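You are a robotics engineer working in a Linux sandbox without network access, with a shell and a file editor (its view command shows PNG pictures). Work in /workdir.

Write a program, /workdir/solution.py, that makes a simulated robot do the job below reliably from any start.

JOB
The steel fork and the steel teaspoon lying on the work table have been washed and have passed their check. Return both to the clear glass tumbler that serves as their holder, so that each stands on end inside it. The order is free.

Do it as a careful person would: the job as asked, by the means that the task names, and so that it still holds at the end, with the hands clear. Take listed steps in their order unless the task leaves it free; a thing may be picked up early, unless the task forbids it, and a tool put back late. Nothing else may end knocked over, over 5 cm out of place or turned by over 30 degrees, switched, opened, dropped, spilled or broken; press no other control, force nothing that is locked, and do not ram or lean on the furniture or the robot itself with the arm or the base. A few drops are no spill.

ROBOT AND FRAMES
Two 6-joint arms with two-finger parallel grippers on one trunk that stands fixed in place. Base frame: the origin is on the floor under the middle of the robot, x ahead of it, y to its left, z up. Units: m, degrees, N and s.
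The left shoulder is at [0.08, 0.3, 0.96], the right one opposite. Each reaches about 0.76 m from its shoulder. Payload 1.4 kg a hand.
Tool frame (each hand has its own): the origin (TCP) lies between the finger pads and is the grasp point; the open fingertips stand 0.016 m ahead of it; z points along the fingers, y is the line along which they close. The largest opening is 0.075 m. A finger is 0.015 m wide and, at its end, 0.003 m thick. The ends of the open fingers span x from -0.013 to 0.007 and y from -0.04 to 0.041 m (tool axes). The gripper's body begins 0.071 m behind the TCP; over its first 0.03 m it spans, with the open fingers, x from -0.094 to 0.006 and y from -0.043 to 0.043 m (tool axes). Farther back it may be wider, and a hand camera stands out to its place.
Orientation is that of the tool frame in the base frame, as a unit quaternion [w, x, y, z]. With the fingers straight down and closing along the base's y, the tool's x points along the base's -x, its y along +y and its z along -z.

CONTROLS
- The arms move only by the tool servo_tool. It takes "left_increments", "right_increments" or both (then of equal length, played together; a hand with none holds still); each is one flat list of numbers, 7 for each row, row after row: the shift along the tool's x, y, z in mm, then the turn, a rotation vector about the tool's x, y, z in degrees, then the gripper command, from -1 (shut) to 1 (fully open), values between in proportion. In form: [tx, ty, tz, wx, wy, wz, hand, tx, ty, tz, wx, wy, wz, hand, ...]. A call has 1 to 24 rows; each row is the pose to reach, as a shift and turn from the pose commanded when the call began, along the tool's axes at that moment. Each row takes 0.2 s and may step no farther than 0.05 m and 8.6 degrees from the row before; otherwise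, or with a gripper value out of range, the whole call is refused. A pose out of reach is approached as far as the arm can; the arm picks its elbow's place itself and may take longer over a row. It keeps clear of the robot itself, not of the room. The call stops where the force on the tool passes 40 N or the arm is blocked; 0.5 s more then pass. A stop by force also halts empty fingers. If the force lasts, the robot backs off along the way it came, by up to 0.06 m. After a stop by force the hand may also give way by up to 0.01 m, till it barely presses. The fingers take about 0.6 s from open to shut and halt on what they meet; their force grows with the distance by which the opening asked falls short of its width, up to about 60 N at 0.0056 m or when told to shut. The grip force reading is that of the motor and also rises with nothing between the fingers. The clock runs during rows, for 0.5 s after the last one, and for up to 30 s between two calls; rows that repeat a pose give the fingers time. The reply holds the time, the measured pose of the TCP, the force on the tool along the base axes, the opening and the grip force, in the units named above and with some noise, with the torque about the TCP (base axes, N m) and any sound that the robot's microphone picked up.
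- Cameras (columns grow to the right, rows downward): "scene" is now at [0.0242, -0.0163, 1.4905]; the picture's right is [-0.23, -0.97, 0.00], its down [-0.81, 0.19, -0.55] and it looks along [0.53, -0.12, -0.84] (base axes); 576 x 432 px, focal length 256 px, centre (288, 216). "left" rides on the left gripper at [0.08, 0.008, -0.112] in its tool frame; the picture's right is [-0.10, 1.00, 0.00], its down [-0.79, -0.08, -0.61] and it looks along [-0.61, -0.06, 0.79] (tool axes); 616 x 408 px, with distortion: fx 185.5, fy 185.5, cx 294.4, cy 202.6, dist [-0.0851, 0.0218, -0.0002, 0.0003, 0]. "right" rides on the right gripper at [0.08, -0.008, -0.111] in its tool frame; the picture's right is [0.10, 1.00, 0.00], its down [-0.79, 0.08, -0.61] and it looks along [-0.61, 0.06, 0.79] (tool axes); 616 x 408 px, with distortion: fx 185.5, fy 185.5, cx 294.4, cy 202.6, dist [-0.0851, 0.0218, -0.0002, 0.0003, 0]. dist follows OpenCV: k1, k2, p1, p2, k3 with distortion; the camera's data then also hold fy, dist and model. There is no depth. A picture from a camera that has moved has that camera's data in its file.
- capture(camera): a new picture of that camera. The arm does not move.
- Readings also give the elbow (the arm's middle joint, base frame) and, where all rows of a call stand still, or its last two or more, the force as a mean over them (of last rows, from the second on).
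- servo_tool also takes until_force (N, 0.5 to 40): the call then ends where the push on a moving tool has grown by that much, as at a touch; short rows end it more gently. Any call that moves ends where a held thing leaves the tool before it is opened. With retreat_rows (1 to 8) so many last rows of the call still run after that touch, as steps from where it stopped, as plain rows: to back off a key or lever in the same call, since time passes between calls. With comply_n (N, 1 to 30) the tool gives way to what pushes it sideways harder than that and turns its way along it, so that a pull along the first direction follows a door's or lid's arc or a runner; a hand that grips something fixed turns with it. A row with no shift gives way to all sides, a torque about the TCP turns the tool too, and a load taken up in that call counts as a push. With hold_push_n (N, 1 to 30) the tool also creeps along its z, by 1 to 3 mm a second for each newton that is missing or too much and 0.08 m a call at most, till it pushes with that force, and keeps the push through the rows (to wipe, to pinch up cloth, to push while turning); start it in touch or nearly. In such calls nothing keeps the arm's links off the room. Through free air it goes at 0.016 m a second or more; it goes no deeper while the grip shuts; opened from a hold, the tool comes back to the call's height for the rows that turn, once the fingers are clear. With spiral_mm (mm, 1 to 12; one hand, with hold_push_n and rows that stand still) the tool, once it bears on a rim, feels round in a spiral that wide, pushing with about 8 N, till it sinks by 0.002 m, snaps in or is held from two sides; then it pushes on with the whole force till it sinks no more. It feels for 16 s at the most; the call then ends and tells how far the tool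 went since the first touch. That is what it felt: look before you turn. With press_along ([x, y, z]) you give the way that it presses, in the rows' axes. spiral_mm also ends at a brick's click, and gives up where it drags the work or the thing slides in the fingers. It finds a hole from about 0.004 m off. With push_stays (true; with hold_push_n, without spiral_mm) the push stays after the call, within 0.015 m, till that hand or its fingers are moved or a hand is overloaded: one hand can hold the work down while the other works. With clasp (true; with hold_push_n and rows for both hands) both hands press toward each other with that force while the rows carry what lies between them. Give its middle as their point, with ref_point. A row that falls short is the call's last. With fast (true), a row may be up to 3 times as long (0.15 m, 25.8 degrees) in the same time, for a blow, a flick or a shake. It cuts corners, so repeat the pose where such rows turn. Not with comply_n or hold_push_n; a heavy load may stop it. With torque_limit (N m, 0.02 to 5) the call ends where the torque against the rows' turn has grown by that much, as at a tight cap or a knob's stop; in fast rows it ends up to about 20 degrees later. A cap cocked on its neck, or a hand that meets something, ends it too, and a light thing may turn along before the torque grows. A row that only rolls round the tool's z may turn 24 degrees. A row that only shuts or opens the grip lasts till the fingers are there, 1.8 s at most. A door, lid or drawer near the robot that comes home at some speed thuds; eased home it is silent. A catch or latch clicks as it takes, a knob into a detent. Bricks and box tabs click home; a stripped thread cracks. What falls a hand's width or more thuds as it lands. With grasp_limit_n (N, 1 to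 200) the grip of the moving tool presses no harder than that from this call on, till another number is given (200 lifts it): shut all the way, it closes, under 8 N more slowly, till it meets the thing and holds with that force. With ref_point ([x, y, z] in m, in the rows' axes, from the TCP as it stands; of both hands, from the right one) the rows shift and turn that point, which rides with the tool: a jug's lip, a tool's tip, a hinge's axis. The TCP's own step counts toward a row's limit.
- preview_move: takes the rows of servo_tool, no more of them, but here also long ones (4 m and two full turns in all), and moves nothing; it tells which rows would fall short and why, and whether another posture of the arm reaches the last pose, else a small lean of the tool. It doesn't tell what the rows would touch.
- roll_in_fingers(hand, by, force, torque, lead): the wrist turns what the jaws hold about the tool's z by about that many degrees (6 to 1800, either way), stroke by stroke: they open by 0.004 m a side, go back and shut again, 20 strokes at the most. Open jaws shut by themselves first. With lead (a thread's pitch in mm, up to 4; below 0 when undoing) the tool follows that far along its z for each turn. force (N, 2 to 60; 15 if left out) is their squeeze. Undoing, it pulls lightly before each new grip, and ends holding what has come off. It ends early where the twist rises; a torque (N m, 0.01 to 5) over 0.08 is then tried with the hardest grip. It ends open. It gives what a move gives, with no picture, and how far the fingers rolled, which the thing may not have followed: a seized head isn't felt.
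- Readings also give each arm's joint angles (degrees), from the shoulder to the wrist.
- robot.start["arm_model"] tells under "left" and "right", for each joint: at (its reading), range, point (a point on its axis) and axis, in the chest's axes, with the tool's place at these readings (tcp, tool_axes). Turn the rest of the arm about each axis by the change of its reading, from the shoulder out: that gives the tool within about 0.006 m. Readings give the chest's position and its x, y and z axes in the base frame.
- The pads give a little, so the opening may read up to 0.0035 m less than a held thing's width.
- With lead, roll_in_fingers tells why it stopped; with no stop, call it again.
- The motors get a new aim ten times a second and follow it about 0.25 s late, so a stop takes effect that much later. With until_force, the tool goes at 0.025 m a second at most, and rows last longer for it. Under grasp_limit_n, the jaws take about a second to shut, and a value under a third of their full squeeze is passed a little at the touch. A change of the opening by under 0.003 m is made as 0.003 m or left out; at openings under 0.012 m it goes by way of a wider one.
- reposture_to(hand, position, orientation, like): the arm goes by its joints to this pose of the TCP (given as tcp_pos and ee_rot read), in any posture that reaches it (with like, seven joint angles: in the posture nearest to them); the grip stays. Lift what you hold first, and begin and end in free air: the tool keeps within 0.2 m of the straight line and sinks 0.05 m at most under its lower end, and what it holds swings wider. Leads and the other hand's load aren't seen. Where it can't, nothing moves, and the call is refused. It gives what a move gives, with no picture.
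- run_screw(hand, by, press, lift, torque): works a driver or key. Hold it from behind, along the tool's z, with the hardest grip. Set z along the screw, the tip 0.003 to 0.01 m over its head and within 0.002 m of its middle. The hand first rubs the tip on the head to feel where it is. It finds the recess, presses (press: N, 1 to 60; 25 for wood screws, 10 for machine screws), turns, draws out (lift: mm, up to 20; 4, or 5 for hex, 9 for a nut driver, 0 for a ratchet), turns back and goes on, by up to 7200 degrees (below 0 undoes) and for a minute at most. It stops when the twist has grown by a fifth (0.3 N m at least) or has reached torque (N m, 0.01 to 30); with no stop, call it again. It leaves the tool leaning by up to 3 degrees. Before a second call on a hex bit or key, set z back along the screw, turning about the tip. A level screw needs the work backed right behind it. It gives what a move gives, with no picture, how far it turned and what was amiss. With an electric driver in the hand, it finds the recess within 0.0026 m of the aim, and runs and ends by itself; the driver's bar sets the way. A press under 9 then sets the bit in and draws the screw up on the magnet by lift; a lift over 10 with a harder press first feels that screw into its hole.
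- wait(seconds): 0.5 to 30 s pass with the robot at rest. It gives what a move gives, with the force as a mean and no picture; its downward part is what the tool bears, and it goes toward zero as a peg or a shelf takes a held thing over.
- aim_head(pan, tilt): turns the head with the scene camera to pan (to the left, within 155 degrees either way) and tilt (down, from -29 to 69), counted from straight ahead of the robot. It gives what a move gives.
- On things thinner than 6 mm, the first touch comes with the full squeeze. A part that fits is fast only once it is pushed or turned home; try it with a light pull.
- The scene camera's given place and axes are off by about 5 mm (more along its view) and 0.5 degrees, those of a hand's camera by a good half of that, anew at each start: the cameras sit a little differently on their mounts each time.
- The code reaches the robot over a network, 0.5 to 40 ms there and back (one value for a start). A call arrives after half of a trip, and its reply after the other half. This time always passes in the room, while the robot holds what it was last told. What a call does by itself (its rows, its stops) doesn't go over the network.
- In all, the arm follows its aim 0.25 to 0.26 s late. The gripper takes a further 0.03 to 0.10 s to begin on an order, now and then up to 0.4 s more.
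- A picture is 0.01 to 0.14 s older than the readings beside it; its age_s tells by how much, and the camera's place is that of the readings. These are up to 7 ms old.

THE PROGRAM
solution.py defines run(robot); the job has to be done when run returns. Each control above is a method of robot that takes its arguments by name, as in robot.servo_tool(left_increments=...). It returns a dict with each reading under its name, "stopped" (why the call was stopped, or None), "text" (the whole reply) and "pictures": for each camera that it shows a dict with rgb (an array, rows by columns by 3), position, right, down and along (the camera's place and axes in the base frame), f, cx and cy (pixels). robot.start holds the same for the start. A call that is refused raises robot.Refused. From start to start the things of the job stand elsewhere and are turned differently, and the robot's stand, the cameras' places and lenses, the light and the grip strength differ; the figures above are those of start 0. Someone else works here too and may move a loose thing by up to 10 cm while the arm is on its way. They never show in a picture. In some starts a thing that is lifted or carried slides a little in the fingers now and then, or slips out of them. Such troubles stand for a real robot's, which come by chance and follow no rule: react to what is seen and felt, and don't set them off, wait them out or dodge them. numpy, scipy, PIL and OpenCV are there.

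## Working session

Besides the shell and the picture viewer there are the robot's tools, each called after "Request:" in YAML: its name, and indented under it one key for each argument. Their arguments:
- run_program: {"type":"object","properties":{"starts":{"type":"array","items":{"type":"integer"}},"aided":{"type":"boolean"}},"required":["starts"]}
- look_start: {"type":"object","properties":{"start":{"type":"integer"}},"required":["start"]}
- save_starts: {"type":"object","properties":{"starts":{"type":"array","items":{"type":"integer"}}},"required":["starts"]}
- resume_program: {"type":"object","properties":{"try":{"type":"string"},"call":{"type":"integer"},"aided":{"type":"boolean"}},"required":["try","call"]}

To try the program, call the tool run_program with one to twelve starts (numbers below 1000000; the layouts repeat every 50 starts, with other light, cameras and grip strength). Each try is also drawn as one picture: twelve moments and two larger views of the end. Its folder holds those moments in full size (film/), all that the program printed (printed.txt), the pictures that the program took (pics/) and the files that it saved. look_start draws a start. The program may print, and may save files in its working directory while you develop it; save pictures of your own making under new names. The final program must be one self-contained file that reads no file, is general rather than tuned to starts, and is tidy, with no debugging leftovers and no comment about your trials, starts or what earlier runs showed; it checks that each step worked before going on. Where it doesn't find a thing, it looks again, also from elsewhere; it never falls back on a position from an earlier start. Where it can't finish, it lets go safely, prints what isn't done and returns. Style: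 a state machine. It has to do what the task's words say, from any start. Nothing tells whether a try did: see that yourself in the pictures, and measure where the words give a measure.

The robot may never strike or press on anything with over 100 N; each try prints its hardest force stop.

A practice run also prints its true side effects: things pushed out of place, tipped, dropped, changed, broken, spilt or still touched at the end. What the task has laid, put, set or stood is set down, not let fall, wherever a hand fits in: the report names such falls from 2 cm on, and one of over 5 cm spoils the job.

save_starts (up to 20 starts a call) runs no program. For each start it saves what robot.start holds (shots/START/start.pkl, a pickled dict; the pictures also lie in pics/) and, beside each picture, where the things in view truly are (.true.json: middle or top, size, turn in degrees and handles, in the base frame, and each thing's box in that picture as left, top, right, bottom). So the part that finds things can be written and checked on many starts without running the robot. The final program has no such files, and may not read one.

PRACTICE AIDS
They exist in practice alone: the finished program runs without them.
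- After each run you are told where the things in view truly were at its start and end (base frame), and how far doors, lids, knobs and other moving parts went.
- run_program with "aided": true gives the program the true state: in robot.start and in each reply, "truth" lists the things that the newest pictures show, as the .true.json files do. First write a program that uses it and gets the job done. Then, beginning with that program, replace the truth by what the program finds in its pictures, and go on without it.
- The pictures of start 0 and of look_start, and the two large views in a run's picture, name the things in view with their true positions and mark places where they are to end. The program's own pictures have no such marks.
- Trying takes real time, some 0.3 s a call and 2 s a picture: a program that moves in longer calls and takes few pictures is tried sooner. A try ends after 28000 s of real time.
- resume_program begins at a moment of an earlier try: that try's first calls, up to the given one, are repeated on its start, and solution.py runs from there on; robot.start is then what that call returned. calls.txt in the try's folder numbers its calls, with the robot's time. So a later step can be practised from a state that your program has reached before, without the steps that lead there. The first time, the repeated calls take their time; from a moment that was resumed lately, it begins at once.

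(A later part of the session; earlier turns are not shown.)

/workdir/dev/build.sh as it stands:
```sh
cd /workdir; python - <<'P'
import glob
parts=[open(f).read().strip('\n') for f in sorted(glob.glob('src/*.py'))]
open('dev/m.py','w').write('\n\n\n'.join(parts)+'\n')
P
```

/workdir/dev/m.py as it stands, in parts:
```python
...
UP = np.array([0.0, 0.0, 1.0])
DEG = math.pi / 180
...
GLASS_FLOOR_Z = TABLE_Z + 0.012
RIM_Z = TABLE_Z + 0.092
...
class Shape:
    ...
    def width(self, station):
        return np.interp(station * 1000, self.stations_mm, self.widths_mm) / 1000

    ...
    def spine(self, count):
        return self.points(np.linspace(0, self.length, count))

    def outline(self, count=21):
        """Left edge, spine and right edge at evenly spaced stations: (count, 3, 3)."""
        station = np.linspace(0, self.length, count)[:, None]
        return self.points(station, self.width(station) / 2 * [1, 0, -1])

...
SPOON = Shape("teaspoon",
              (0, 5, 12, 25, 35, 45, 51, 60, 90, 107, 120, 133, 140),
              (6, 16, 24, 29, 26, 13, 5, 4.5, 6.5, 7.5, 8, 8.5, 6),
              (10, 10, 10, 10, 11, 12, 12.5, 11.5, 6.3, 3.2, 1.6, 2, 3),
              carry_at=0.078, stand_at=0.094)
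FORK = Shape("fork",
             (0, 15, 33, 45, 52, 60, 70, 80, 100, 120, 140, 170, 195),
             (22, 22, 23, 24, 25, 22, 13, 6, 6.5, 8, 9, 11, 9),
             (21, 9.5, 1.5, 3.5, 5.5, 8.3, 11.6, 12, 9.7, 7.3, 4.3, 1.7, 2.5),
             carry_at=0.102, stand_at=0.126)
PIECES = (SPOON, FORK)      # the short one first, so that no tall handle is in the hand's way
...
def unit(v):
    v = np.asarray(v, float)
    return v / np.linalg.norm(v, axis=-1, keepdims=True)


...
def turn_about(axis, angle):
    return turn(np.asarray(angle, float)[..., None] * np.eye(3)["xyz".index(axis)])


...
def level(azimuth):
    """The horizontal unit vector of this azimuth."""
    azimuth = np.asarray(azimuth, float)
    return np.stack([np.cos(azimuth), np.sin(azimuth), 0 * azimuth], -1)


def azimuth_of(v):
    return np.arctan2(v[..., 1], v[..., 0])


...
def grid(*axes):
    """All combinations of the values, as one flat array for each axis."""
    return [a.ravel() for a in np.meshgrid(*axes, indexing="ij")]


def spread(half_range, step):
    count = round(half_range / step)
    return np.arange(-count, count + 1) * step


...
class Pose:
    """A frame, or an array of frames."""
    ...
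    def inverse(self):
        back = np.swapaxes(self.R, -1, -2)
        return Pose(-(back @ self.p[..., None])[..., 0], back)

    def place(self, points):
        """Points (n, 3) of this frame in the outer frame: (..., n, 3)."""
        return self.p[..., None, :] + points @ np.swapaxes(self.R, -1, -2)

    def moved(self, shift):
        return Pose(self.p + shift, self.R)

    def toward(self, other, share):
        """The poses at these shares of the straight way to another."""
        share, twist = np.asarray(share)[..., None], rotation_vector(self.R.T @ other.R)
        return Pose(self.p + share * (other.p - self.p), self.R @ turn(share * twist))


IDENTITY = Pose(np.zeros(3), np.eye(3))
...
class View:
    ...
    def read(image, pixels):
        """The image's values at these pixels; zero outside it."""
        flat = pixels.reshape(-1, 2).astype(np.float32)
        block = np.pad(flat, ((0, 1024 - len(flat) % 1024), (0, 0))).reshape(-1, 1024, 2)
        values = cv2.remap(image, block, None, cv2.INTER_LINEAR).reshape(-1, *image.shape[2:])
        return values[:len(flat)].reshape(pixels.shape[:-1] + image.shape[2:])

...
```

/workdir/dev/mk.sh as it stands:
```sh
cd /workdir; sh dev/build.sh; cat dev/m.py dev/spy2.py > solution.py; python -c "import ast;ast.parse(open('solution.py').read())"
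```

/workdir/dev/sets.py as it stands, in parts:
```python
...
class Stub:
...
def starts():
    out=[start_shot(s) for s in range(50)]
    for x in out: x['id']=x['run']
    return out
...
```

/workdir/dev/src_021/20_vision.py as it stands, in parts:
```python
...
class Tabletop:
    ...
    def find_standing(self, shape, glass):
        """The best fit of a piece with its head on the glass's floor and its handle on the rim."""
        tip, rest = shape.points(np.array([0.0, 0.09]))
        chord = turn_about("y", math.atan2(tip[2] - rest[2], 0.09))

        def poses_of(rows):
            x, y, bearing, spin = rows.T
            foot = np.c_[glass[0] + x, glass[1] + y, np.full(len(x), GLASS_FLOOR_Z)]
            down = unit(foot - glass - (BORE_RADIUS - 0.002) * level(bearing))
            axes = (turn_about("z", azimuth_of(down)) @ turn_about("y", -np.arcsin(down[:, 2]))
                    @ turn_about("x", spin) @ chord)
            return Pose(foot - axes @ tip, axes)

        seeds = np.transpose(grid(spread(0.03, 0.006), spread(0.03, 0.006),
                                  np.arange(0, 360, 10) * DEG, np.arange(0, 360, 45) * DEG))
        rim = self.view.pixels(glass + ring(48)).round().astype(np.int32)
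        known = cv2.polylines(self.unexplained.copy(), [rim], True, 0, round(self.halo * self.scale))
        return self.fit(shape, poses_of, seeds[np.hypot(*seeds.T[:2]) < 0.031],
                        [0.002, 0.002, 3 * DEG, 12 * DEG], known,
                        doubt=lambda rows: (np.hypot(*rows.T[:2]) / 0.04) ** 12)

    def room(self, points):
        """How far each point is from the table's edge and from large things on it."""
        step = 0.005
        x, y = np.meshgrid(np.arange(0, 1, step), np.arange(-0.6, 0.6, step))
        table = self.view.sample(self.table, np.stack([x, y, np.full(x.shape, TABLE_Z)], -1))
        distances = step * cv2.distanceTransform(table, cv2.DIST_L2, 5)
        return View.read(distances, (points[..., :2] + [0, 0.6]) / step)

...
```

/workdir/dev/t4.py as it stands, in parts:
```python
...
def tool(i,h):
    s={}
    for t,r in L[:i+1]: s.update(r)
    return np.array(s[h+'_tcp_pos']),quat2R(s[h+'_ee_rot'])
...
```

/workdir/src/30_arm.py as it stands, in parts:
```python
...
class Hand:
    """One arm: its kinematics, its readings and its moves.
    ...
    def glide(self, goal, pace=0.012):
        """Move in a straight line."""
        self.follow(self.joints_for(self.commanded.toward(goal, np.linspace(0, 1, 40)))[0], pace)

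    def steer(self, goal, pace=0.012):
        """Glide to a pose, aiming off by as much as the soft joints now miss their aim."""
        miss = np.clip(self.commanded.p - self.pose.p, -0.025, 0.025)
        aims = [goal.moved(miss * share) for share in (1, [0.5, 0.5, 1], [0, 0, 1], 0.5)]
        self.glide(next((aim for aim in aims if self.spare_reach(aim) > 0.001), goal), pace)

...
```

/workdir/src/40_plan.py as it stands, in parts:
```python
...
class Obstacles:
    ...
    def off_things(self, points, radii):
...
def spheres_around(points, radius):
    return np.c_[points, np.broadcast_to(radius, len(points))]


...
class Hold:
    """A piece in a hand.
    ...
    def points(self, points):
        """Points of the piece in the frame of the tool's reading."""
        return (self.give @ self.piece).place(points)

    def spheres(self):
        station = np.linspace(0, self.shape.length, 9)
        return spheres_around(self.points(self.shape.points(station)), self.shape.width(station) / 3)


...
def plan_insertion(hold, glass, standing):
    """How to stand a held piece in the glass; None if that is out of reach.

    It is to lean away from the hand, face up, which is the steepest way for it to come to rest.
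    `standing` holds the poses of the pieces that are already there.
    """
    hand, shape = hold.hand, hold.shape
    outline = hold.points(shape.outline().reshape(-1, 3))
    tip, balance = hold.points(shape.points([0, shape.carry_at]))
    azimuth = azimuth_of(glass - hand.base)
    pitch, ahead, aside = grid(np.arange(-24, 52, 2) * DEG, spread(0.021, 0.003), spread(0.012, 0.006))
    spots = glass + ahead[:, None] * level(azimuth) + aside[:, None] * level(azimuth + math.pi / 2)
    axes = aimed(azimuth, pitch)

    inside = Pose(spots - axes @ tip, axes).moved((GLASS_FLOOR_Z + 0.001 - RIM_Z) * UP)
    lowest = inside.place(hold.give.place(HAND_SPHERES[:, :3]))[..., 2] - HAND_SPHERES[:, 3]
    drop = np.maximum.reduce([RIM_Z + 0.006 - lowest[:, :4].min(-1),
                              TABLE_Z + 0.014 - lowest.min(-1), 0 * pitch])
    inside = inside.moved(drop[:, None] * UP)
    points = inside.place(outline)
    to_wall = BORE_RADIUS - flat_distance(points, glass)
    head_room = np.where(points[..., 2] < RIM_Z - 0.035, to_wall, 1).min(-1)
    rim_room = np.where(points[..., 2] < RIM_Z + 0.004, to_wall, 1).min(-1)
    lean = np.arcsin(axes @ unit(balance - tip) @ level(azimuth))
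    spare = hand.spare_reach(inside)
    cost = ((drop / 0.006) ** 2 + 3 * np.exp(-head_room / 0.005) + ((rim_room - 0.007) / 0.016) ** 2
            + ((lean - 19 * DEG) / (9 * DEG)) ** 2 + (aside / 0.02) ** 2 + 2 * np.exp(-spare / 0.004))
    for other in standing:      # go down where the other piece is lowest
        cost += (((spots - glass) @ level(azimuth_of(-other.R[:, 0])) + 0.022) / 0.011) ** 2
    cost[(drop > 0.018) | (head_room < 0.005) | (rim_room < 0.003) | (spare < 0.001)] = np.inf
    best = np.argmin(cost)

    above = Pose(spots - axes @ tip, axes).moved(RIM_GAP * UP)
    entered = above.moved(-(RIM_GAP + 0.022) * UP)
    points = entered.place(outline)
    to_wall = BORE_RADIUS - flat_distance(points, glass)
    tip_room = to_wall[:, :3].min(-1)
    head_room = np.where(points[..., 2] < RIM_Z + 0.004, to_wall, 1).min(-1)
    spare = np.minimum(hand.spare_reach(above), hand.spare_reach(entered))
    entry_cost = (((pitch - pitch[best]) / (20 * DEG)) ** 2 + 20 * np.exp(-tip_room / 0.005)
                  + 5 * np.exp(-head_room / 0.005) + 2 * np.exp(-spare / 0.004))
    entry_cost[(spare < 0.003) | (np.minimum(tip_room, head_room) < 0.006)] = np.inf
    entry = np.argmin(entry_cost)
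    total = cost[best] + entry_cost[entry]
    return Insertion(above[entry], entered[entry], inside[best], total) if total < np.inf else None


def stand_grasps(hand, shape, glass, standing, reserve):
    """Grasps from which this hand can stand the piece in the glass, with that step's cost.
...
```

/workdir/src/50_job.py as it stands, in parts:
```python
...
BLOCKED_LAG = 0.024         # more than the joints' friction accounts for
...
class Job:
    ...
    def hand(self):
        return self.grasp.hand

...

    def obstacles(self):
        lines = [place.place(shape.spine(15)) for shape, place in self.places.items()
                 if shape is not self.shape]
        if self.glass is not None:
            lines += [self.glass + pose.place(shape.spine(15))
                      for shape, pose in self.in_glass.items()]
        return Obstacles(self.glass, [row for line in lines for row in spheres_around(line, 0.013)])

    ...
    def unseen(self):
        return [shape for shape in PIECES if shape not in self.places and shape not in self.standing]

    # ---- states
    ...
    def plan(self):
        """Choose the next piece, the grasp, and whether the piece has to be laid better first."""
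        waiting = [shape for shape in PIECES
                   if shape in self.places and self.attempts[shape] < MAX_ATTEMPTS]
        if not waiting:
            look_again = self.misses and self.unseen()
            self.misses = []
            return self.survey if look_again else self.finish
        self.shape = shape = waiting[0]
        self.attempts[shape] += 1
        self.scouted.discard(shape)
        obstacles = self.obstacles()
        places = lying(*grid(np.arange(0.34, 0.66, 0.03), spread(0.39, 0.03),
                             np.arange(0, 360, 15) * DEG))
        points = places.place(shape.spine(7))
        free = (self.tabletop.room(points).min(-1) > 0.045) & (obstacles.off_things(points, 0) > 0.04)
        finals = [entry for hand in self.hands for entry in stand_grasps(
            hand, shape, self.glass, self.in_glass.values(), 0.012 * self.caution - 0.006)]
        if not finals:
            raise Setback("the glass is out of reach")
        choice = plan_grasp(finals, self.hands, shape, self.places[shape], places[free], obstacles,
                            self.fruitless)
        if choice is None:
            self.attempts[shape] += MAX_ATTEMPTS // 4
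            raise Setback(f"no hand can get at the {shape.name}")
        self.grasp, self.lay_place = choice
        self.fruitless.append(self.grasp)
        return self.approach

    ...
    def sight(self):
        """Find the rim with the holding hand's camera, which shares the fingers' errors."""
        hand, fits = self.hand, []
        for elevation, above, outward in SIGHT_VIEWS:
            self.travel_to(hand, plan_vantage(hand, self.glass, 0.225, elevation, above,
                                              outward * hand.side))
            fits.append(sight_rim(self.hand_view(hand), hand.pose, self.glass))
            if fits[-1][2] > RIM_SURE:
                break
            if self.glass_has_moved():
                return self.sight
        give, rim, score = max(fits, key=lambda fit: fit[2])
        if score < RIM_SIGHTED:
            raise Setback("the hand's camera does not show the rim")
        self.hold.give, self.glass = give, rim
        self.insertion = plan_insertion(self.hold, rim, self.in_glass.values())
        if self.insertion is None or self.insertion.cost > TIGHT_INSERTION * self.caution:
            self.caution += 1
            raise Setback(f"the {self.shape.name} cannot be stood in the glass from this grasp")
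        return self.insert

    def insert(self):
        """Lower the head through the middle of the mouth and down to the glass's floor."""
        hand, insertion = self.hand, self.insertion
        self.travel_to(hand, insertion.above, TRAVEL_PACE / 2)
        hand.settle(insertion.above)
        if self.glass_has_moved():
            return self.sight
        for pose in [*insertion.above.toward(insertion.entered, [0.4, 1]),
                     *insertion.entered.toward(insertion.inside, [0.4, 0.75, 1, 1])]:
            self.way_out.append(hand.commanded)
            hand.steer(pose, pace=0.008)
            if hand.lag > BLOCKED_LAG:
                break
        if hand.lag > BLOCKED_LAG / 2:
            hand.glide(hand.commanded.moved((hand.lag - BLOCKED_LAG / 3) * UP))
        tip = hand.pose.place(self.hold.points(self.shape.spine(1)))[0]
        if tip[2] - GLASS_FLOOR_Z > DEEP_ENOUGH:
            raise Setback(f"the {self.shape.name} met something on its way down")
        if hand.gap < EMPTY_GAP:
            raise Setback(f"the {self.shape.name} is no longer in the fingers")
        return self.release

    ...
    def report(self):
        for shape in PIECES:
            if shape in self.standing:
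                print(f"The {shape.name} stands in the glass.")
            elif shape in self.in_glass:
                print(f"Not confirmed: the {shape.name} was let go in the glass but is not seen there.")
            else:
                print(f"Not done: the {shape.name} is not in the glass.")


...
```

```bash
cd /workdir; cp -r src dev/src_024; python - <<'E'
import re
p='src/40_plan.py'; s=open(p).read()
s=s.replace('''    `standing` holds the poses of the pieces that are already there.
''','''    `standing` holds the spines of the pieces that are already there, counted from the rim's middle.
''')
s=s.replace('''    for other in standing:      # go down where the other piece is lowest
        cost += (((spots - glass) @ level(azimuth_of(-other.R[:, 0])) + 0.022) / 0.011) ** 2
''','''    for spine in standing:      # go down where the other piece is lowest
        cost += (((spots - glass) @ level(azimuth_of(spine[-1] - spine[0])) + 0.022) / 0.011) ** 2
''')
s=s.replace('''    entry_cost[(spare < 0.003)''','''    for spine, share in itertools.product(standing, (0, 0.3)):      # and past its handle
        tips = (1 - share) * points[:, :3] + share * inside[best].place(outline[:3])
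        past = np.linalg.norm(tips[:, :, None] - glass - spine, axis=-1).min((1, 2))
        entry_cost += 10 * np.exp(-past / 0.005)
    entry_cost[(spare < 0.003)''')
open(p,'w').write(s)
p='src/50_job.py'; s=open(p).read()
s=s.replace('''    def obstacles(self):
        lines = [place.place(shape.spine(15)) for shape, place in self.places.items()
                 if shape is not self.shape]
        if self.glass is not None:
            lines += [self.glass + pose.place(shape.spine(15))
                      for shape, pose in self.in_glass.items()]
''','''    def spines_in_glass(self):
        return [pose.place(shape.spine(24)) for shape, pose in self.in_glass.items()]

    def obstacles(self):
        lines = [place.place(shape.spine(15)) for shape, place in self.places.items()
                 if shape is not self.shape]
        if self.glass is not None:
            lines += [self.glass + spine for spine in self.spines_in_glass()]
''')
s=s.replace("hand, shape, self.glass, self.in_glass.values(), 0.012","hand, shape, self.glass, self.spines_in_glass(), 0.012")
s=s.replace("plan_insertion(self.hold, rim, self.in_glass.values())","plan_insertion(self.hold, rim, self.spines_in_glass())")
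s=s.replace("[0.4, 0.75, 1, 1])]:","[0.25, 0.5, 0.75, 1, 1])]:")
s=s.replace("hand.glide(hand.commanded.moved((hand.lag - BLOCKED_LAG / 3) * UP))","hand.glide(hand.commanded.toward(hand.pose, 1 - BLOCKED_LAG / 3 / hand.lag))")
open(p,'w').write(s)
p='src/30_arm.py'; s=open(p).read()
s=s.replace("miss = np.clip(self.commanded.p - self.pose.p, -0.025, 0.025)","miss = np.clip(self.commanded.p - self.pose.p, [-0.025, -0.025, -0.015], 0.025)")
open(p,'w').write(s)
E
sh dev/build.sh; cat dev/sets.py | head -40
cat > dev/t44.py <<'E'
from sets import *
import time
st=pickle.load(open('/workdir/shots/0/start.pkl','rb'))
S=starts()
def spoon(az):
    tip,rest=SPOON.points(np.array([0.0,0.09])); chord=turn_about('y',math.atan2(tip[2]-rest[2],0.09))
    foot=np.r_[(-0.028*level(az))[:2],GLASS_FLOOR_Z-RIM_Z]; down=unit(foot-0.033*level(az))
    axes=turn_about('z',azimuth_of(down))@turn_about('y',-np.arcsin(down[2]))@chord
    return Pose(foot-axes@tip,axes).place(SPOON.spine(24))
for s in sorted(S,key=lambda s:-s['truth']['floor']['top'][0])[::5]:
    g=np.r_[s['truth']['floor']['top'][:2],RIM_Z]
    for n0 in('left','right'):
      h0=Hand(Stub(st),n0); sp=spoon(azimuth_of(g-h0.base)); line=f"{s['id']:7} {g[:2]} spoon by {n0[0]}"
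      for n in('left','right'):
            h=Hand(Stub(st),n); best=None; t=time.time()
            for gr,c in stand_grasps(h,FORK,g,[sp],0.006):
                if best is None or c+gr.awkwardness<best[0]: best=(c+gr.awkwardness,gr)
            t=time.time()-t
            if best is None: line+=' |     --      '; continue
            hold=Hold(h,FORK,FORK.stand_at,best[1].tool.inverse(),IDENTITY); ins=plan_insertion(hold,g,[sp])
            if ins is None: line+=f' | {best[0]:4.1f}   --   '; continue
            o=hold.points(FORK.outline()[0]); tip=ins.entered.place(o); a=level(azimuth_of(g-h.base))
            gaps=[np.linalg.norm(ins.entered.toward(ins.inside,f).place(o)[:,None]-g-sp,axis=-1).min()*1000 for f in(0,.25,.5,.75)]
            line+=f" | {n[0]} {best[0]:4.1f} t{(tip[1]-g)@a*1000:3.0f},{np.cross(a,tip[1]-g)[2]*1000:3.0f} p{-np.arcsin(ins.above.R[2,2])/DEG:3.0f} gaps {np.round(gaps)} {t:.1f}s"
      print(line)
E
cd dev; python t44.py
```

```text
import sys,glob,pickle,os; sys.path.insert(0,'/workdir/dev')
from pics import shots
from data import start_shot
from mont import mont
from m import *
np.set_printoptions(precision=4,suppress=True,linewidth=200)
class Stub:
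    def __init__(s,rd): s.start=rd
def hand_of(s,name=None): return Hand(Stub(s['rd']),name or s['cam'])
def all_shots(pat='runs/*'):
    out=[]
    for run in sorted(glob.glob('/workdir/'+pat)):
        if os.path.exists(run+'/log.pkl'):
            try: S=shots(run)
            except Exception as e: continue
            for i,x in enumerate(S):
                if 'tag' in x: x['id']=f"{run.split('/')[-1].replace('_start','s')}:{i}"; out.append(x)
    return out
def starts():
    out=[start_shot(s) for s in range(50)]
    for x in out: x['id']=x['run']
    return out
SH={'fork':FORK,'teaspoon':SPOON}
def tplace(s,sh): t=s['truth'][sh.name]; return lying(t['centre'][0],t['centre'][1],t['yaw']*DEG)
def is_lying(s,sh): t=s['truth'].get(sh.name); return t and t['foot_top_z'][1]<0.93 and t['foot_top_z'][0]<0.903
def grey(a,k=1): return np.clip(a*k*255,0,255).astype(np.uint8)
def draw(im,v,pts,col,k=1,off=(0,0)):
    p=((v.pixels(pts)+0.5-off)*k*16).astype(np.int32); cv2.polylines(im,[p],False,col,1,cv2.LINE_AA,4)
def outl(sh,pl):
    o=sh.outline(40); return pl.place(np.r_[o[:,0],o[::-1,2],o[:1,0]])
shot28  [ 0.818 -0.214] spoon by l |     --       | r  3.8 t-15, -0 p-18 gaps [20. 15. 11.  6.] 0.2s
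shot28  [ 0.818 -0.214] spoon by r |     --       | r  3.7 t-15, -0 p-18 gaps [21. 14.  8.  2.] 0.2s
shot15  [ 0.761 -0.084] spoon by l | l  9.3 t-15, -0 p-20 gaps [21. 14.  8.  2.] 0.4s | r  3.0 t-15,  0 p-10 gaps [20. 15. 11.  6.] 0.2s
shot15  [ 0.761 -0.084] spoon by r | l  9.5 t-15, -0 p-20 gaps [20. 15. 12.  7.] 0.4s | r  2.7 t-15,  0 p-10 gaps [21. 14.  8.  2.] 0.2s
shot33  [ 0.749 -0.029] spoon by l | l  3.7 t-15,  0 p-18 gaps [21. 14.  8.  2.] 0.2s | r  3.1 t-15, -0 p-12 gaps [20. 15. 11.  6.] 0.2s
shot33  [ 0.749 -0.029] spoon by r | l  3.9 t-15,  0 p-18 gaps [20. 15. 12.  7.] 0.2s | r  2.9 t-15, -0 p-16 gaps [21. 14.  8.  2.] 0.2s
shot24  [ 0.735 -0.014] spoon by l | l  2.9 t-15, -0 p-12 gaps [21. 14.  8.  2.] 0.2s | r  3.0 t-15,  0 p -6 gaps [20. 15. 12.  7.] 0.2s
shot24  [ 0.735 -0.014] spoon by r | l  3.1 t-15, -0 p-12 gaps [20. 15. 12.  7.] 0.2s | r  2.7 t-15,  0 p-10 gaps [21. 14.  8.  2.] 0.2s
shot25  [0.723 0.047] spoon by l | l  2.6 t-15,  0 p -6 gaps [21. 14.  8.  2.] 0.2s | r  3.3 t-15,  0 p-14 gaps [20. 15. 11.  6.] 0.2s
shot25  [0.723 0.047] spoon by r | l  2.8 t-15,  0 p -6 gaps [20. 15. 11.  6.] 0.2s | r  3.1 t-15,  0 p-14 gaps [21. 14.  8.  2.] 0.2s
shot9   [0.702 0.081] spoon by l | l  2.4 t-15, -0 p  4 gaps [21. 14.  8.  2.] 0.2s | r  3.2 t-15, -0 p-14 gaps [20. 15. 13.  8.] 0.2s
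shot9   [0.702 0.081] spoon by r | l  2.6 t-15, -0 p  4 gaps [20. 15. 12.  6.] 0.2s | r  3.0 t-15, -0 p-14 gaps [21. 14.  8.  2.] 0.2s
shot32  [0.695 0.055] spoon by l | l  2.4 t-15,  0 p  2 gaps [21. 14.  8.  2.] 0.2s | r  2.9 t-15, -0 p -8 gaps [20. 15. 12.  6.] 0.2s
shot32  [0.695 0.055] spoon by r | l  2.7 t-15,  0 p  2 gaps [20. 15. 12.  6.] 0.2s | r  2.7 t-15, -0 p -8 gaps [21. 14.  8.  2.] 0.2s
shot40  [0.646 0.183] spoon by l | l  2.3 t-15, -0 p 12 gaps [21. 14.  8.  2.] 0.2s | r  3.7 t-15,  0 p-18 gaps [20. 15. 13.  8.] 0.2s
shot40  [0.646 0.183] spoon by r | l  2.6 t-15, -0 p 12 gaps [20. 15. 12.  6.] 0.2s | r  3.6 t-15,  0 p-18 gaps [21. 14.  8.  2.] 0.2s
shot4   [0.606 0.1  ] spoon by l | l  2.3 t-15, -0 p 12 gaps [21. 14.  8.  2.] 0.2s | r  2.7 t-15,  0 p  4 gaps [20. 15. 12.  8.] 0.2s
shot4   [0.606 0.1  ] spoon by r | l  2.6 t-15, -0 p 12 gaps [20. 15. 12.  8.] 0.2s | r  2.4 t-15,  0 p  4 gaps [21. 14.  8.  2.] 0.2s
shot11  [ 0.572 -0.036] spoon by l | l  2.3 t-15,  0 p 12 gaps [21. 14.  8.  2.] 0.2s | r  2.7 t-15,  0 p 12 gaps [20. 15. 13.  9.] 0.2s
shot11  [ 0.572 -0.036] spoon by r | l  2.7 t-15,  0 p 12 gaps [20. 15. 13.  9.] 0.2s | r  2.3 t-15,  0 p 12 gaps [21. 14.  8.  2.] 0.2s
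```

```bash
cd /workdir; sed -i 's/entry_cost += 10 \* np.exp(-past \/ 0.005)/entry_cost += 4 * np.exp(-past \/ 0.005)/; s/itertools.product(standing, (0, 0.3))/itertools.product(standing, (0, 0.15))/' src/40_plan.py; sh dev/mk.sh; cd dev; python t44.py | head -12; awk 'length>100{print FILENAME": "FNR": "length}' ../src/*.py
```

```text
shot28  [ 0.818 -0.214] spoon by l |     --       | r  3.1 t-12, -0 p-20 gaps [18. 13. 10.  6.] 0.2s
shot28  [ 0.818 -0.214] spoon by r |     --       | r  2.8 t-12, -0 p-20 gaps [18. 12.  6.  1.] 0.2s
shot15  [ 0.761 -0.084] spoon by l | l  8.4 t-12,  0 p-22 gaps [18. 12.  6.  1.] 0.4s | r  2.2 t-12,  0 p-10 gaps [18. 12. 10.  5.] 0.2s
shot15  [ 0.761 -0.084] spoon by r | l  8.8 t-12,  0 p-22 gaps [18. 13. 10.  6.] 0.3s | r  1.8 t -9, -0 p-12 gaps [16. 10.  6.  1.] 0.2s
shot33  [ 0.749 -0.029] spoon by l | l  2.9 t-12, -0 p-20 gaps [18. 12.  6.  1.] 0.2s | r  2.4 t-12, -0 p-12 gaps [18. 12. 10.  5.] 0.2s
shot33  [ 0.749 -0.029] spoon by r | l  3.3 t-12, -0 p-20 gaps [18. 13. 11.  6.] 0.2s | r  2.0 t-12, -0 p-12 gaps [18. 12.  7.  1.] 0.2s
shot24  [ 0.735 -0.014] spoon by l | l  2.0 t-12, -0 p-14 gaps [18. 12.  7.  1.] 0.2s | r  2.2 t-12, -0 p-10 gaps [18. 12. 10.  5.] 0.2s
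shot24  [ 0.735 -0.014] spoon by r | l  2.4 t-12, -0 p-14 gaps [18. 13. 11.  7.] 0.2s | r  1.8 t-12, -0 p-10 gaps [18. 12.  7.  1.] 0.2s
shot25  [0.723 0.047] spoon by l | l  1.6 t -9,  0 p -6 gaps [16. 10.  6.  1.] 0.2s | r  2.6 t-12,  0 p-14 gaps [18. 12. 10.  5.] 0.2s
shot25  [0.723 0.047] spoon by r | l  2.0 t-12,  0 p -6 gaps [18. 12. 10.  5.] 0.2s | r  2.2 t-12,  0 p-14 gaps [18. 12.  7.  1.] 0.2s
shot9   [0.702 0.081] spoon by l | l  1.4 t -9,  0 p  2 gaps [16. 10.  6.  1.] 0.2s | r  2.5 t-12,  0 p-14 gaps [18. 13. 11.  7.] 0.2s
shot9   [0.702 0.081] spoon by r | l  1.8 t -9,  0 p  2 gaps [15. 10.  9.  5.] 0.2s | r  2.1 t-12,  0 p-14 gaps [18. 12.  7.  1.] 0.2s
../src/20_vision.py: 206: 101
../src/40_plan.py: 134: 101
../src/40_plan.py: 156: 103
../src/40_plan.py: 172: 102
../src/50_job.py: 168: 101
../src/50_job.py: 235: 102
../src/50_job.py: 381: 104
```

```bash
cd /workdir; python - <<'E'
def sub(p,a,b):
    s=open(p).read(); assert s.count(a)==1,(p,a); open(p,'w').write(s.replace(a,b))
sub('src/20_vision.py','''        known = cv2.polylines(self.unexplained.copy(), [rim], True, 0, round(self.halo * self.scale))
''','''        known = self.unexplained.copy()
        cv2.polylines(known, [rim], True, 0, round(self.halo * self.scale))
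''')
sub('src/40_plan.py','''        return spheres_around(self.points(self.shape.points(station)), self.shape.width(station) / 3)
''','''        spine = self.points(self.shape.points(station))
        return spheres_around(spine, self.shape.width(station) / 3)
''')
sub('src/40_plan.py','''    pitch, ahead, aside = grid(np.arange(-24, 52, 2) * DEG, spread(0.021, 0.003), spread(0.012, 0.006))
''','''    pitch, ahead, aside = grid(np.arange(-24, 52, 2) * DEG, spread(0.021, 0.003),
                               spread(0.012, 0.006))
''')
sub('src/40_plan.py','''            + ((lean - 19 * DEG) / (9 * DEG)) ** 2 + (aside / 0.02) ** 2 + 2 * np.exp(-spare / 0.004))
''','''            + ((lean - 19 * DEG) / (9 * DEG)) ** 2 + (aside / 0.02) ** 2
            + 2 * np.exp(-spare / 0.004))
''')
sub('src/50_job.py','''        return [shape for shape in PIECES if shape not in self.places and shape not in self.standing]
''','''        return [shape for shape in PIECES if shape not in {*self.places, *self.standing}]
''')
sub('src/50_job.py','''        free = (self.tabletop.room(points).min(-1) > 0.045) & (obstacles.off_things(points, 0) > 0.04)
''','''        free = ((self.tabletop.room(points).min(-1) > 0.045)
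                & (obstacles.off_things(points, 0) > 0.04))
''')
sub('src/50_job.py','''                print(f"Not confirmed: the {shape.name} was let go in the glass but is not seen there.")
''','''                print(f"Not confirmed: the {shape.name} was put in the glass but is not seen.")
''')
E
sh dev/mk.sh; awk 'length>100{print FILENAME": "FNR": "length}' src/*.py
```

```text
(no output)
```

Request:
run_program:
  starts: [83,77,133,127,140,128,115,109,121,145,138,112]
  aided: true

```text
start 83: the program ran to its end; ended at 310 s after 146 calls; force stops 0; side effects: none; picture: runs/025_start83/film.png
truly, at the start (base frame, m): fork middle [0.563, 0.193, 0.911], turned -102.0 degrees; tumbler top [0.749, -0.029, 0.912], turned 178.0 degrees; teaspoon middle [0.459, -0.237, 0.907], turned -157.0 degrees; cutlery drawer middle [0.556, 0.077, 0.768], slid to 0.0 (shut 0.0, open 0.34); utensil drawer middle [0.556, -0.5, 0.768], slid to 0.0 (shut 0.0, open 0.34)
truly, at the end (base frame, m): fork middle [0.737, -0.004, 0.994], turned -61.0 degrees; tumbler top [0.749, -0.029, 0.912], turned 178.0 degrees; teaspoon middle [0.736, -0.008, 0.973], turned -113.0 degrees; utensil drawer middle [0.556, -0.5, 0.768], slid to 0.0 (shut 0.0, open 0.34)
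truly, parts that move: cutlery drawer slides from 0 (shut) to 340 (open) mm: 0 at the start, 0 to 0 on the way, 0 at the end; utensil drawer slides from 0 (shut) to 340 (open) mm: 0 at the start, 0 to 0 on the way, 0 at the end; wire clamp lever turns from 0 (shut) to 155 (open) degrees: -0 at the start, -0 to -0 on the way, -0 at the end; wire clamp bow slides from 0 (shut) to 9 (open) mm: 1.5 at the start, 1.5 to 1.5 on the way, 1.5 at the end; wooden jar lid turns from 0 (shut) to 125 (open) degrees: -0 at the start, -0 to -0 on the way, -0 at the end; wire clamp loop turns from 0 (shut) to 235 (open) degrees: -0.3 at the start, -0.3 to -0.3 on the way, -0.3 at the end
Setback in step 'pinch': the left hand was stopped: stopped in row 9 (left hand): the held thing left the tool; the commanded pose is now the measured one
The teaspoon stands in the glass.
Not confirmed: the fork was put in the glass but is not seen.

start 77: the program ran to its end; ended at 239 s after 130 calls; force stops 0; side effects: none; picture: runs/025_start77/film.png
truly, at the start (base frame, m): fork middle [0.434, 0.225, 0.911], turned -167.0 degrees; tumbler top [0.735, -0.077, 0.912], turned 104.0 degrees; teaspoon middle [0.479, -0.144, 0.907], turned 124.0 degrees; utensil drawer middle [0.506, -0.55, 0.768], slid to 0.0 (shut 0.0, open 0.34); cutlery drawer middle [0.506, 0.027, 0.768], slid to 0.0 (shut 0.0, open 0.34)
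truly, at the end (base frame, m): fork middle [0.764, -0.078, 0.992], turned -179.0 degrees; tumbler top [0.735, -0.077, 0.912], turned 104.0 degrees; teaspoon middle [0.764, -0.08, 0.975], turned -138.0 degrees; utensil drawer middle [0.506, -0.55, 0.768], slid to 0.0 (shut 0.0, open 0.34)
truly, parts that move: utensil drawer slides from 0 (shut) to 340 (open) mm: 0 at the start, 0 to 0 on the way, 0 at the end; cutlery drawer slides from 0 (shut) to 340 (open) mm: 0 at the start, 0 to 0 on the way, 0 at the end; wire clamp lever turns from 0 (shut) to 155 (open) degrees: -0 at the start, -0 to -0 on the way, -0 at the end; wire clamp bow slides from 0 (shut) to 9 (open) mm: 1.5 at the start, 1.5 to 1.5 on the way, 1.5 at the end; wooden jar lid turns from 0 (shut) to 125 (open) degrees: -0 at the start, -0 to -0 on the way, -0 at the end; wire clamp loop turns from 0 (shut) to 235 (open) degrees: -0.3 at the start, -0.3 to -0.3 on the way, -0.3 at the end
Setback in step 'sight': the left hand was stopped: stopped in row 6 (left hand): the held thing left the tool; the commanded pose is now the measured one
Setback in step 'pinch': the fork is not where it was seen
Setback in step 'lay': the left hand was stopped: stopped in row 12 (left hand): the held thing left the tool; the commanded pose is now the measured one
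The teaspoon stands in the glass.
The fork stands in the glass.

start 133: the program ran to its end; ended at 174 s after 93 calls; force stops 0; side effects: none; picture: runs/025_start133/film.png
truly, at the start (base frame, m): fork middle [0.563, 0.193, 0.911], turned -102.0 degrees; tumbler top [0.749, -0.029, 0.912], turned 178.0 degrees; teaspoon middle [0.459, -0.237, 0.907], turned -157.0 degrees; cutlery drawer middle [0.556, 0.077, 0.768], slid to 0.0 (shut 0.0, open 0.34); utensil drawer middle [0.556, -0.5, 0.768], slid to 0.0 (shut 0.0, open 0.34)
truly, at the end (base frame, m): fork middle [0.78, -0.026, 0.99], turned -174.0 degrees; tumbler top [0.749, -0.029, 0.912], turned 178.0 degrees; teaspoon middle [0.776, -0.018, 0.976], turned -110.0 degrees; utensil drawer middle [0.556, -0.5, 0.768], slid to 0.0 (shut 0.0, open 0.34)
truly, parts that move: cutlery drawer slides from 0 (shut) to 340 (open) mm: 0 at the start, 0 to 0 on the way, 0 at the end; utensil drawer slides from 0 (shut) to 340 (open) mm: 0 at the start, 0 to 0 on the way, 0 at the end; wire clamp lever turns from 0 (shut) to 155 (open) degrees: -0 at the start, -0 to -0 on the way, -0 at the end; wire clamp bow slides from 0 (shut) to 9 (open) mm: 1.5 at the start, 1.5 to 1.5 on the way, 1.5 at the end; wooden jar lid turns from 0 (shut) to 125 (open) degrees: -0 at the start, -0 to -0 on the way, -0 at the end; wire clamp loop turns from 0 (shut) to 235 (open) degrees: -0.3 at the start, -0.3 to -0.3 on the way, -0.3 at the end
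The teaspoon stands in the glass.
The fork stands in the glass.

start 127: the program ran to its end; ended at 122 s after 66 calls; force stops 0; side effects: none; picture: runs/025_start127/film.png
truly, at the start (base frame, m): fork middle [0.434, 0.225, 0.911], turned -167.0 degrees; tumbler top [0.735, -0.077, 0.912], turned 104.0 degrees; teaspoon middle [0.479, -0.144, 0.907], turned 124.0 degrees; utensil drawer middle [0.506, -0.55, 0.768], slid to 0.0 (shut 0.0, open 0.34); cutlery drawer middle [0.506, 0.027, 0.768], slid to 0.0 (shut 0.0, open 0.34)
truly, at the end (base frame, m): fork middle [0.761, -0.094, 0.99], turned 146.0 degrees; tumbler top [0.735, -0.077, 0.912], turned 104.0 degrees; teaspoon middle [0.764, -0.082, 0.976], turned -133.0 degrees; utensil drawer middle [0.506, -0.55, 0.768], slid to 0.0 (shut 0.0, open 0.34)
truly, parts that move: utensil drawer slides from 0 (shut) to 340 (open) mm: 0 at the start, 0 to 0 on the way, 0 at the end; cutlery drawer slides from 0 (shut) to 340 (open) mm: 0 at the start, 0 to 0 on the way, 0 at the end; wire clamp lever turns from 0 (shut) to 155 (open) degrees: -0 at the start, -0 to -0 on the way, -0 at the end; wire clamp bow slides from 0 (shut) to 9 (open) mm: 1.5 at the start, 1.5 to 1.5 on the way, 1.5 at the end; wooden jar lid turns from 0 (shut) to 125 (open) degrees: -0 at the start, -0 to -0 on the way, -0 at the end
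The teaspoon stands in the glass.
The fork stands in the glass.

start 140: the program ran to its end; ended at 261 s after 139 calls; force stops 0; side effects: none; picture: runs/025_start140/film.png
truly, at the start (base frame, m): fork middle [0.441, 0.306, 0.911], turned 3.0 degrees; tumbler top [0.646, 0.183, 0.912], turned -47.0 degrees; teaspoon middle [0.629, 0.044, 0.907], turned -79.0 degrees; utensil drawer middle [0.556, -0.4, 0.768], slid to 0.0 (shut 0.0, open 0.34)
truly, at the end (base frame, m): fork middle [0.676, 0.175, 0.991], turned 164.0 degrees; tumbler top [0.646, 0.183, 0.912], turned -47.0 degrees; teaspoon middle [0.67, 0.164, 0.977], turned -170.0 degrees; utensil drawer middle [0.556, -0.4, 0.768], slid to 0.0 (shut 0.0, open 0.34)
truly, parts that move: utensil drawer slides from 0 (shut) to 340 (open) mm: 0 at the start, 0 to 0 on the way, 0 at the end; cutlery drawer slides from 0 (shut) to 340 (open) mm: 0 at the start, 0 to 0 on the way, 0 at the end; wire clamp lever turns from 0 (shut) to 155 (open) degrees: -0 at the start, -0 to -0 on the way, -0 at the end; wooden jar lid turns from 0 (shut) to 125 (open) degrees: -0 at the start, -0 to -0 on the way, -0 at the end; wire clamp bow slides from 0 (shut) to 9 (open) mm: 1.5 at the start, 1.5 to 1.5 on the way, 1.5 at the end
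Setback in step 'pinch': the teaspoon is not in the fingers
The teaspoon stands in the glass.
The fork stands in the glass.

start 128: the program ran to its end; ended at 136 s after 70 calls; force stops 0; side effects: none; picture: runs/025_start128/film.png
truly, at the start (base frame, m): fork middle [0.489, -0.1, 0.911], turned -86.0 degrees; tumbler top [0.818, -0.214, 0.912], turned 22.0 degrees; teaspoon middle [0.449, -0.286, 0.907], turned -177.0 degrees; cutlery drawer middle [0.606, -0.073, 0.768], slid to 0.0 (shut 0.0, open 0.34)
truly, at the end (base frame, m): fork middle [0.843, -0.209, 0.995], turned -167.0 degrees; tumbler top [0.818, -0.214, 0.912], turned 22.0 degrees; teaspoon middle [0.844, -0.202, 0.976], turned -169.0 degrees
truly, parts that move: cutlery drawer slides from 0 (shut) to 340 (open) mm: 0 at the start, 0 to 0 on the way, 0 at the end; utensil drawer slides from 0 (shut) to 340 (open) mm: 0 at the start, 0 to 0 on the way, 0 at the end; wire clamp lever turns from 0 (shut) to 155 (open) degrees: -0 at the start, -0 to -0 on the way, -0 at the end; wire clamp bow slides from 0 (shut) to 9 (open) mm: 1.5 at the start, 1.5 to 1.5 on the way, 1.5 at the end; wire clamp loop turns from 0 (shut) to 235 (open) degrees: -0.3 at the start, -0.3 to -0.3 on the way, -0.3 at the end; wooden jar lid turns from 0 (shut) to 125 (open) degrees: -0 at the start, -0 to -0 on the way, -0 at the end
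The teaspoon stands in the glass.
The fork stands in the glass.

start 115: the program ran to its end; ended at 559 s after 287 calls; force stops 0; side effects: none; picture: runs/025_start115/film.png
truly, at the start (base frame, m): fork middle [0.427, 0.056, 0.911], turned -72.0 degrees; tumbler top [0.761, -0.084, 0.912], turned 2.0 degrees; teaspoon middle [0.595, -0.109, 0.907], turned 42.0 degrees; cutlery drawer middle [0.556, 0.077, 0.768], slid to 0.0 (shut 0.0, open 0.34); utensil drawer middle [0.556, -0.5, 0.768], slid to 0.0 (shut 0.0, open 0.34)
truly, at the end (base frame, m): fork middle [0.796, -0.085, 0.99], turned 168.0 degrees; tumbler top [0.766, -0.079, 0.912], turned 1.0 degrees; teaspoon middle [0.776, -0.089, 0.967], turned 149.0 degrees; utensil drawer middle [0.556, -0.5, 0.768], slid to 0.0 (shut 0.0, open 0.34)
truly, parts that move: cutlery drawer slides from 0 (shut) to 340 (open) mm: 0 at the start, 0 to 0 on the way, 0 at the end; utensil drawer slides from 0 (shut) to 340 (open) mm: 0 at the start, 0 to 0 on the way, 0 at the end; wire clamp lever turns from 0 (shut) to 155 (open) degrees: -0 at the start, -0 to -0 on the way, -0 at the end; wooden jar lid turns from 0 (shut) to 125 (open) degrees: -0 at the start, -0 to -0 on the way, -0 at the end; wire clamp loop turns from 0 (shut) to 235 (open) degrees: -0.3 at the start, -0.3 to -0.3 on the way, -0.3 at the end; wire clamp bow slides from 0 (shut) to 9 (open) mm: 1.5 at the start, 1.5 to 1.5 on the way, 1.5 at the end
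Setback in step 'approach': the teaspoon is not where it was seen
Setback in step 'sight': the right hand was stopped: stopped in row 7 (right hand): the held thing left the tool; the commanded pose is now the measured one
Setback in step 'lay': the left hand was stopped: stopped in row 5 (left hand): the held thing left the tool; the commanded pose is now the measured one
Setback in step 'pinch': the left hand was stopped: stopped in row 6 (left hand): the held thing left the tool; the commanded pose is now the measured one
Setback in step 'sight': the right hand was stopped: stopped in row 11 (right hand): the held thing left the tool; the commanded pose is now the measured one
Setback in step 'insert': the fork met something on its way down
The teaspoon stands in the glass.
The fork stands in the glass.

start 109: the program ran to its end; ended at 220 s after 119 calls; force stops 0; side effects: none; picture: runs/025_start109/film.png
truly, at the start (base frame, m): fork middle [0.49, 0.082, 0.911], turned 87.0 degrees; tumbler top [0.702, 0.081, 0.912], turned 99.0 degrees; teaspoon middle [0.554, -0.089, 0.907], turned 154.0 degrees; utensil drawer middle [0.606, -0.5, 0.768], slid to 0.0 (shut 0.0, open 0.34); cutlery drawer middle [0.606, 0.077, 0.768], slid to 0.0 (shut 0.0, open 0.34)
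truly, at the end (base frame, m): fork middle [0.73, 0.07, 0.991], turned 159.0 degrees; teaspoon middle [0.729, 0.072, 0.975], turned -148.0 degrees
truly, parts that move: utensil drawer slides from 0 (shut) to 340 (open) mm: 0 at the start, 0 to 0 on the way, 0 at the end; cutlery drawer slides from 0 (shut) to 340 (open) mm: 0 at the start, 0 to 0 on the way, 0 at the end; wire clamp lever turns from 0 (shut) to 155 (open) degrees: -0 at the start, -0 to -0 on the way, -0 at the end; wooden jar lid turns from 0 (shut) to 125 (open) degrees: -0 at the start, -0 to -0 on the way, -0 at the end; wire clamp bow slides from 0 (shut) to 9 (open) mm: 1.5 at the start, 1.5 to 1.5 on the way, 1.5 at the end; wire clamp loop turns from 0 (shut) to 235 (open) degrees: -0.3 at the start, -0.3 to -0.3 on the way, -0.3 at the end
Setback in step 'approach': the teaspoon is not where it was seen
The teaspoon stands in the glass.
The fork stands in the glass.

start 121: the program ran to its end; ended at 192 s after 104 calls; force stops 0; side effects: none; picture: runs/025_start121/film.png
truly, at the start (base frame, m): fork middle [0.386, 0.151, 0.911], turned 138.0 degrees; tumbler top [0.569, -0.063, 0.912], turned -38.0 degrees; teaspoon middle [0.416, -0.069, 0.907], turned -82.0 degrees; utensil drawer middle [0.506, -0.5, 0.768], slid to 0.0 (shut 0.0, open 0.34); cutlery drawer middle [0.506, 0.077, 0.768], slid to 0.0 (shut 0.0, open 0.34)
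truly, at the end (base frame, m): fork middle [0.595, -0.049, 0.991], turned -151.0 degrees; teaspoon middle [0.594, -0.05, 0.975], turned 158.0 degrees; utensil drawer middle [0.506, -0.5, 0.768], slid to 0.0 (shut 0.0, open 0.34)
truly, parts that move: utensil drawer slides from 0 (shut) to 340 (open) mm: 0 at the start, 0 to 0 on the way, 0 at the end; cutlery drawer slides from 0 (shut) to 340 (open) mm: 0 at the start, 0 to 0 on the way, 0 at the end; wire clamp bow slides from 0 (shut) to 9 (open) mm: 1.5 at the start, 1.5 to 1.5 on the way, 1.5 at the end; wire clamp lever turns from 0 (shut) to 155 (open) degrees: -0 at the start, -0 to -0 on the way, -0 at the end; wooden jar lid turns from 0 (shut) to 125 (open) degrees: -0 at the start, -0 to -0 on the way, -0 at the end
Setback in step 'sight': the left hand was stopped: stopped in row 8 (left hand): the held thing left the tool; the commanded pose is now the measured one
The teaspoon stands in the glass.
The fork stands in the glass.

start 145: the program ran to its end; ended at 128 s after 69 calls; force stops 0; side effects: none; picture: runs/025_start145/film.png
truly, at the start (base frame, m): fork middle [0.491, 0.109, 0.911], turned 59.0 degrees; tumbler top [0.7, -0.023, 0.912], turned 20.0 degrees; teaspoon middle [0.347, -0.111, 0.907], turned -162.0 degrees; cutlery drawer middle [0.506, 0.127, 0.768], slid to 0.0 (shut 0.0, open 0.34); utensil drawer middle [0.506, -0.45, 0.768], slid to 0.0 (shut 0.0, open 0.34)
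truly, at the end (base frame, m): fork middle [0.73, -0.03, 0.99], turned 166.0 degrees; tumbler top [0.7, -0.023, 0.912], turned 20.0 degrees; teaspoon middle [0.729, -0.019, 0.977], turned -111.0 degrees; utensil drawer middle [0.506, -0.45, 0.768], slid to 0.0 (shut 0.0, open 0.34)
truly, parts that move: cutlery drawer slides from 0 (shut) to 340 (open) mm: 0 at the start, 0 to 0 on the way, 0 at the end; utensil drawer slides from 0 (shut) to 340 (open) mm: 0 at the start, 0 to 0 on the way, 0 at the end; wire clamp lever turns from 0 (shut) to 155 (open) degrees: -0 at the start, -0 to -0 on the way, -0 at the end; wire clamp bow slides from 0 (shut) to 9 (open) mm: 1.5 at the start, 1.5 to 1.5 on the way, 1.5 at the end; wire clamp loop turns from 0 (shut) to 235 (open) degrees: -0.3 at the start, -0.3 to -0.3 on the way, -0.3 at the end; wooden jar lid turns from 0 (shut) to 125 (open) degrees: -0 at the start, -0 to -0 on the way, -0 at the end
The teaspoon stands in the glass.
The fork stands in the glass.

start 138: the program ran to its end; ended at 114 s after 65 calls; force stops 0; side effects: none; picture: runs/025_start138/film.png
truly, at the start (base frame, m): fork middle [0.387, 0.127, 0.911], turned -155.0 degrees; tumbler top [0.643, 0.026, 0.912], turned 174.0 degrees; teaspoon middle [0.492, -0.23, 0.907], turned -147.0 degrees; utensil drawer middle [0.506, -0.55, 0.768], slid to 0.0 (shut 0.0, open 0.34); cutlery drawer middle [0.506, 0.027, 0.768], slid to 0.0 (shut 0.0, open 0.34); tumbler middle [0.643, 0.026, 0.946], turned 174.0 degrees
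truly, at the end (base frame, m): fork middle [0.67, 0.01, 0.99], turned 149.0 degrees; tumbler top [0.643, 0.026, 0.912], turned 174.0 degrees; teaspoon middle [0.67, 0.016, 0.975], turned -149.0 degrees; utensil drawer middle [0.506, -0.55, 0.768], slid to 0.0 (shut 0.0, open 0.34)
truly, parts that move: utensil drawer slides from 0 (shut) to 340 (open) mm: 0 at the start, 0 to 0 on the way, 0 at the end; cutlery drawer slides from 0 (shut) to 340 (open) mm: 0 at the start, 0 to 0 on the way, 0 at the end; wire clamp lever turns from 0 (shut) to 155 (open) degrees: -0 at the start, -0 to -0 on the way, -0 at the end; wire clamp bow slides from 0 (shut) to 9 (open) mm: 1.5 at the start, 1.5 to 1.5 on the way, 1.5 at the end; wooden jar lid turns from 0 (shut) to 125 (open) degrees: -0 at the start, -0 to -0 on the way, -0 at the end
The teaspoon stands in the glass.
The fork stands in the glass.

start 112: the program ran to its end; ended at 164 s after 87 calls; force stops 0; side effects: none; picture: runs/025_start112/film.png
truly, at the start (base frame, m): fork middle [0.488, 0.146, 0.911], turned -159.0 degrees; tumbler top [0.709, 0.026, 0.912], turned -48.0 degrees; teaspoon middle [0.509, -0.023, 0.907], turned 127.0 degrees; cutlery drawer middle [0.556, 0.127, 0.768], slid to 0.0 (shut 0.0, open 0.34); utensil drawer middle [0.556, -0.45, 0.768], slid to 0.0 (shut 0.0, open 0.34)
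truly, at the end (base frame, m): fork middle [0.74, 0.026, 0.99], turned 178.0 degrees; tumbler top [0.709, 0.026, 0.912], turned -48.0 degrees; teaspoon middle [0.738, 0.021, 0.975], turned 122.0 degrees
truly, parts that move: cutlery drawer slides from 0 (shut) to 340 (open) mm: 0 at the start, 0 to 0 on the way, 0 at the end; utensil drawer slides from 0 (shut) to 340 (open) mm: 0 at the start, 0 to 0 on the way, 0 at the end; wooden jar lid turns from 0 (shut) to 125 (open) degrees: -0 at the start, -0 to -0 on the way, -0 at the end; wire clamp lever turns from 0 (shut) to 155 (open) degrees: -0 at the start, -0 to -0 on the way, -0 at the end
The teaspoon stands in the glass.
The fork stands in the glass.
```

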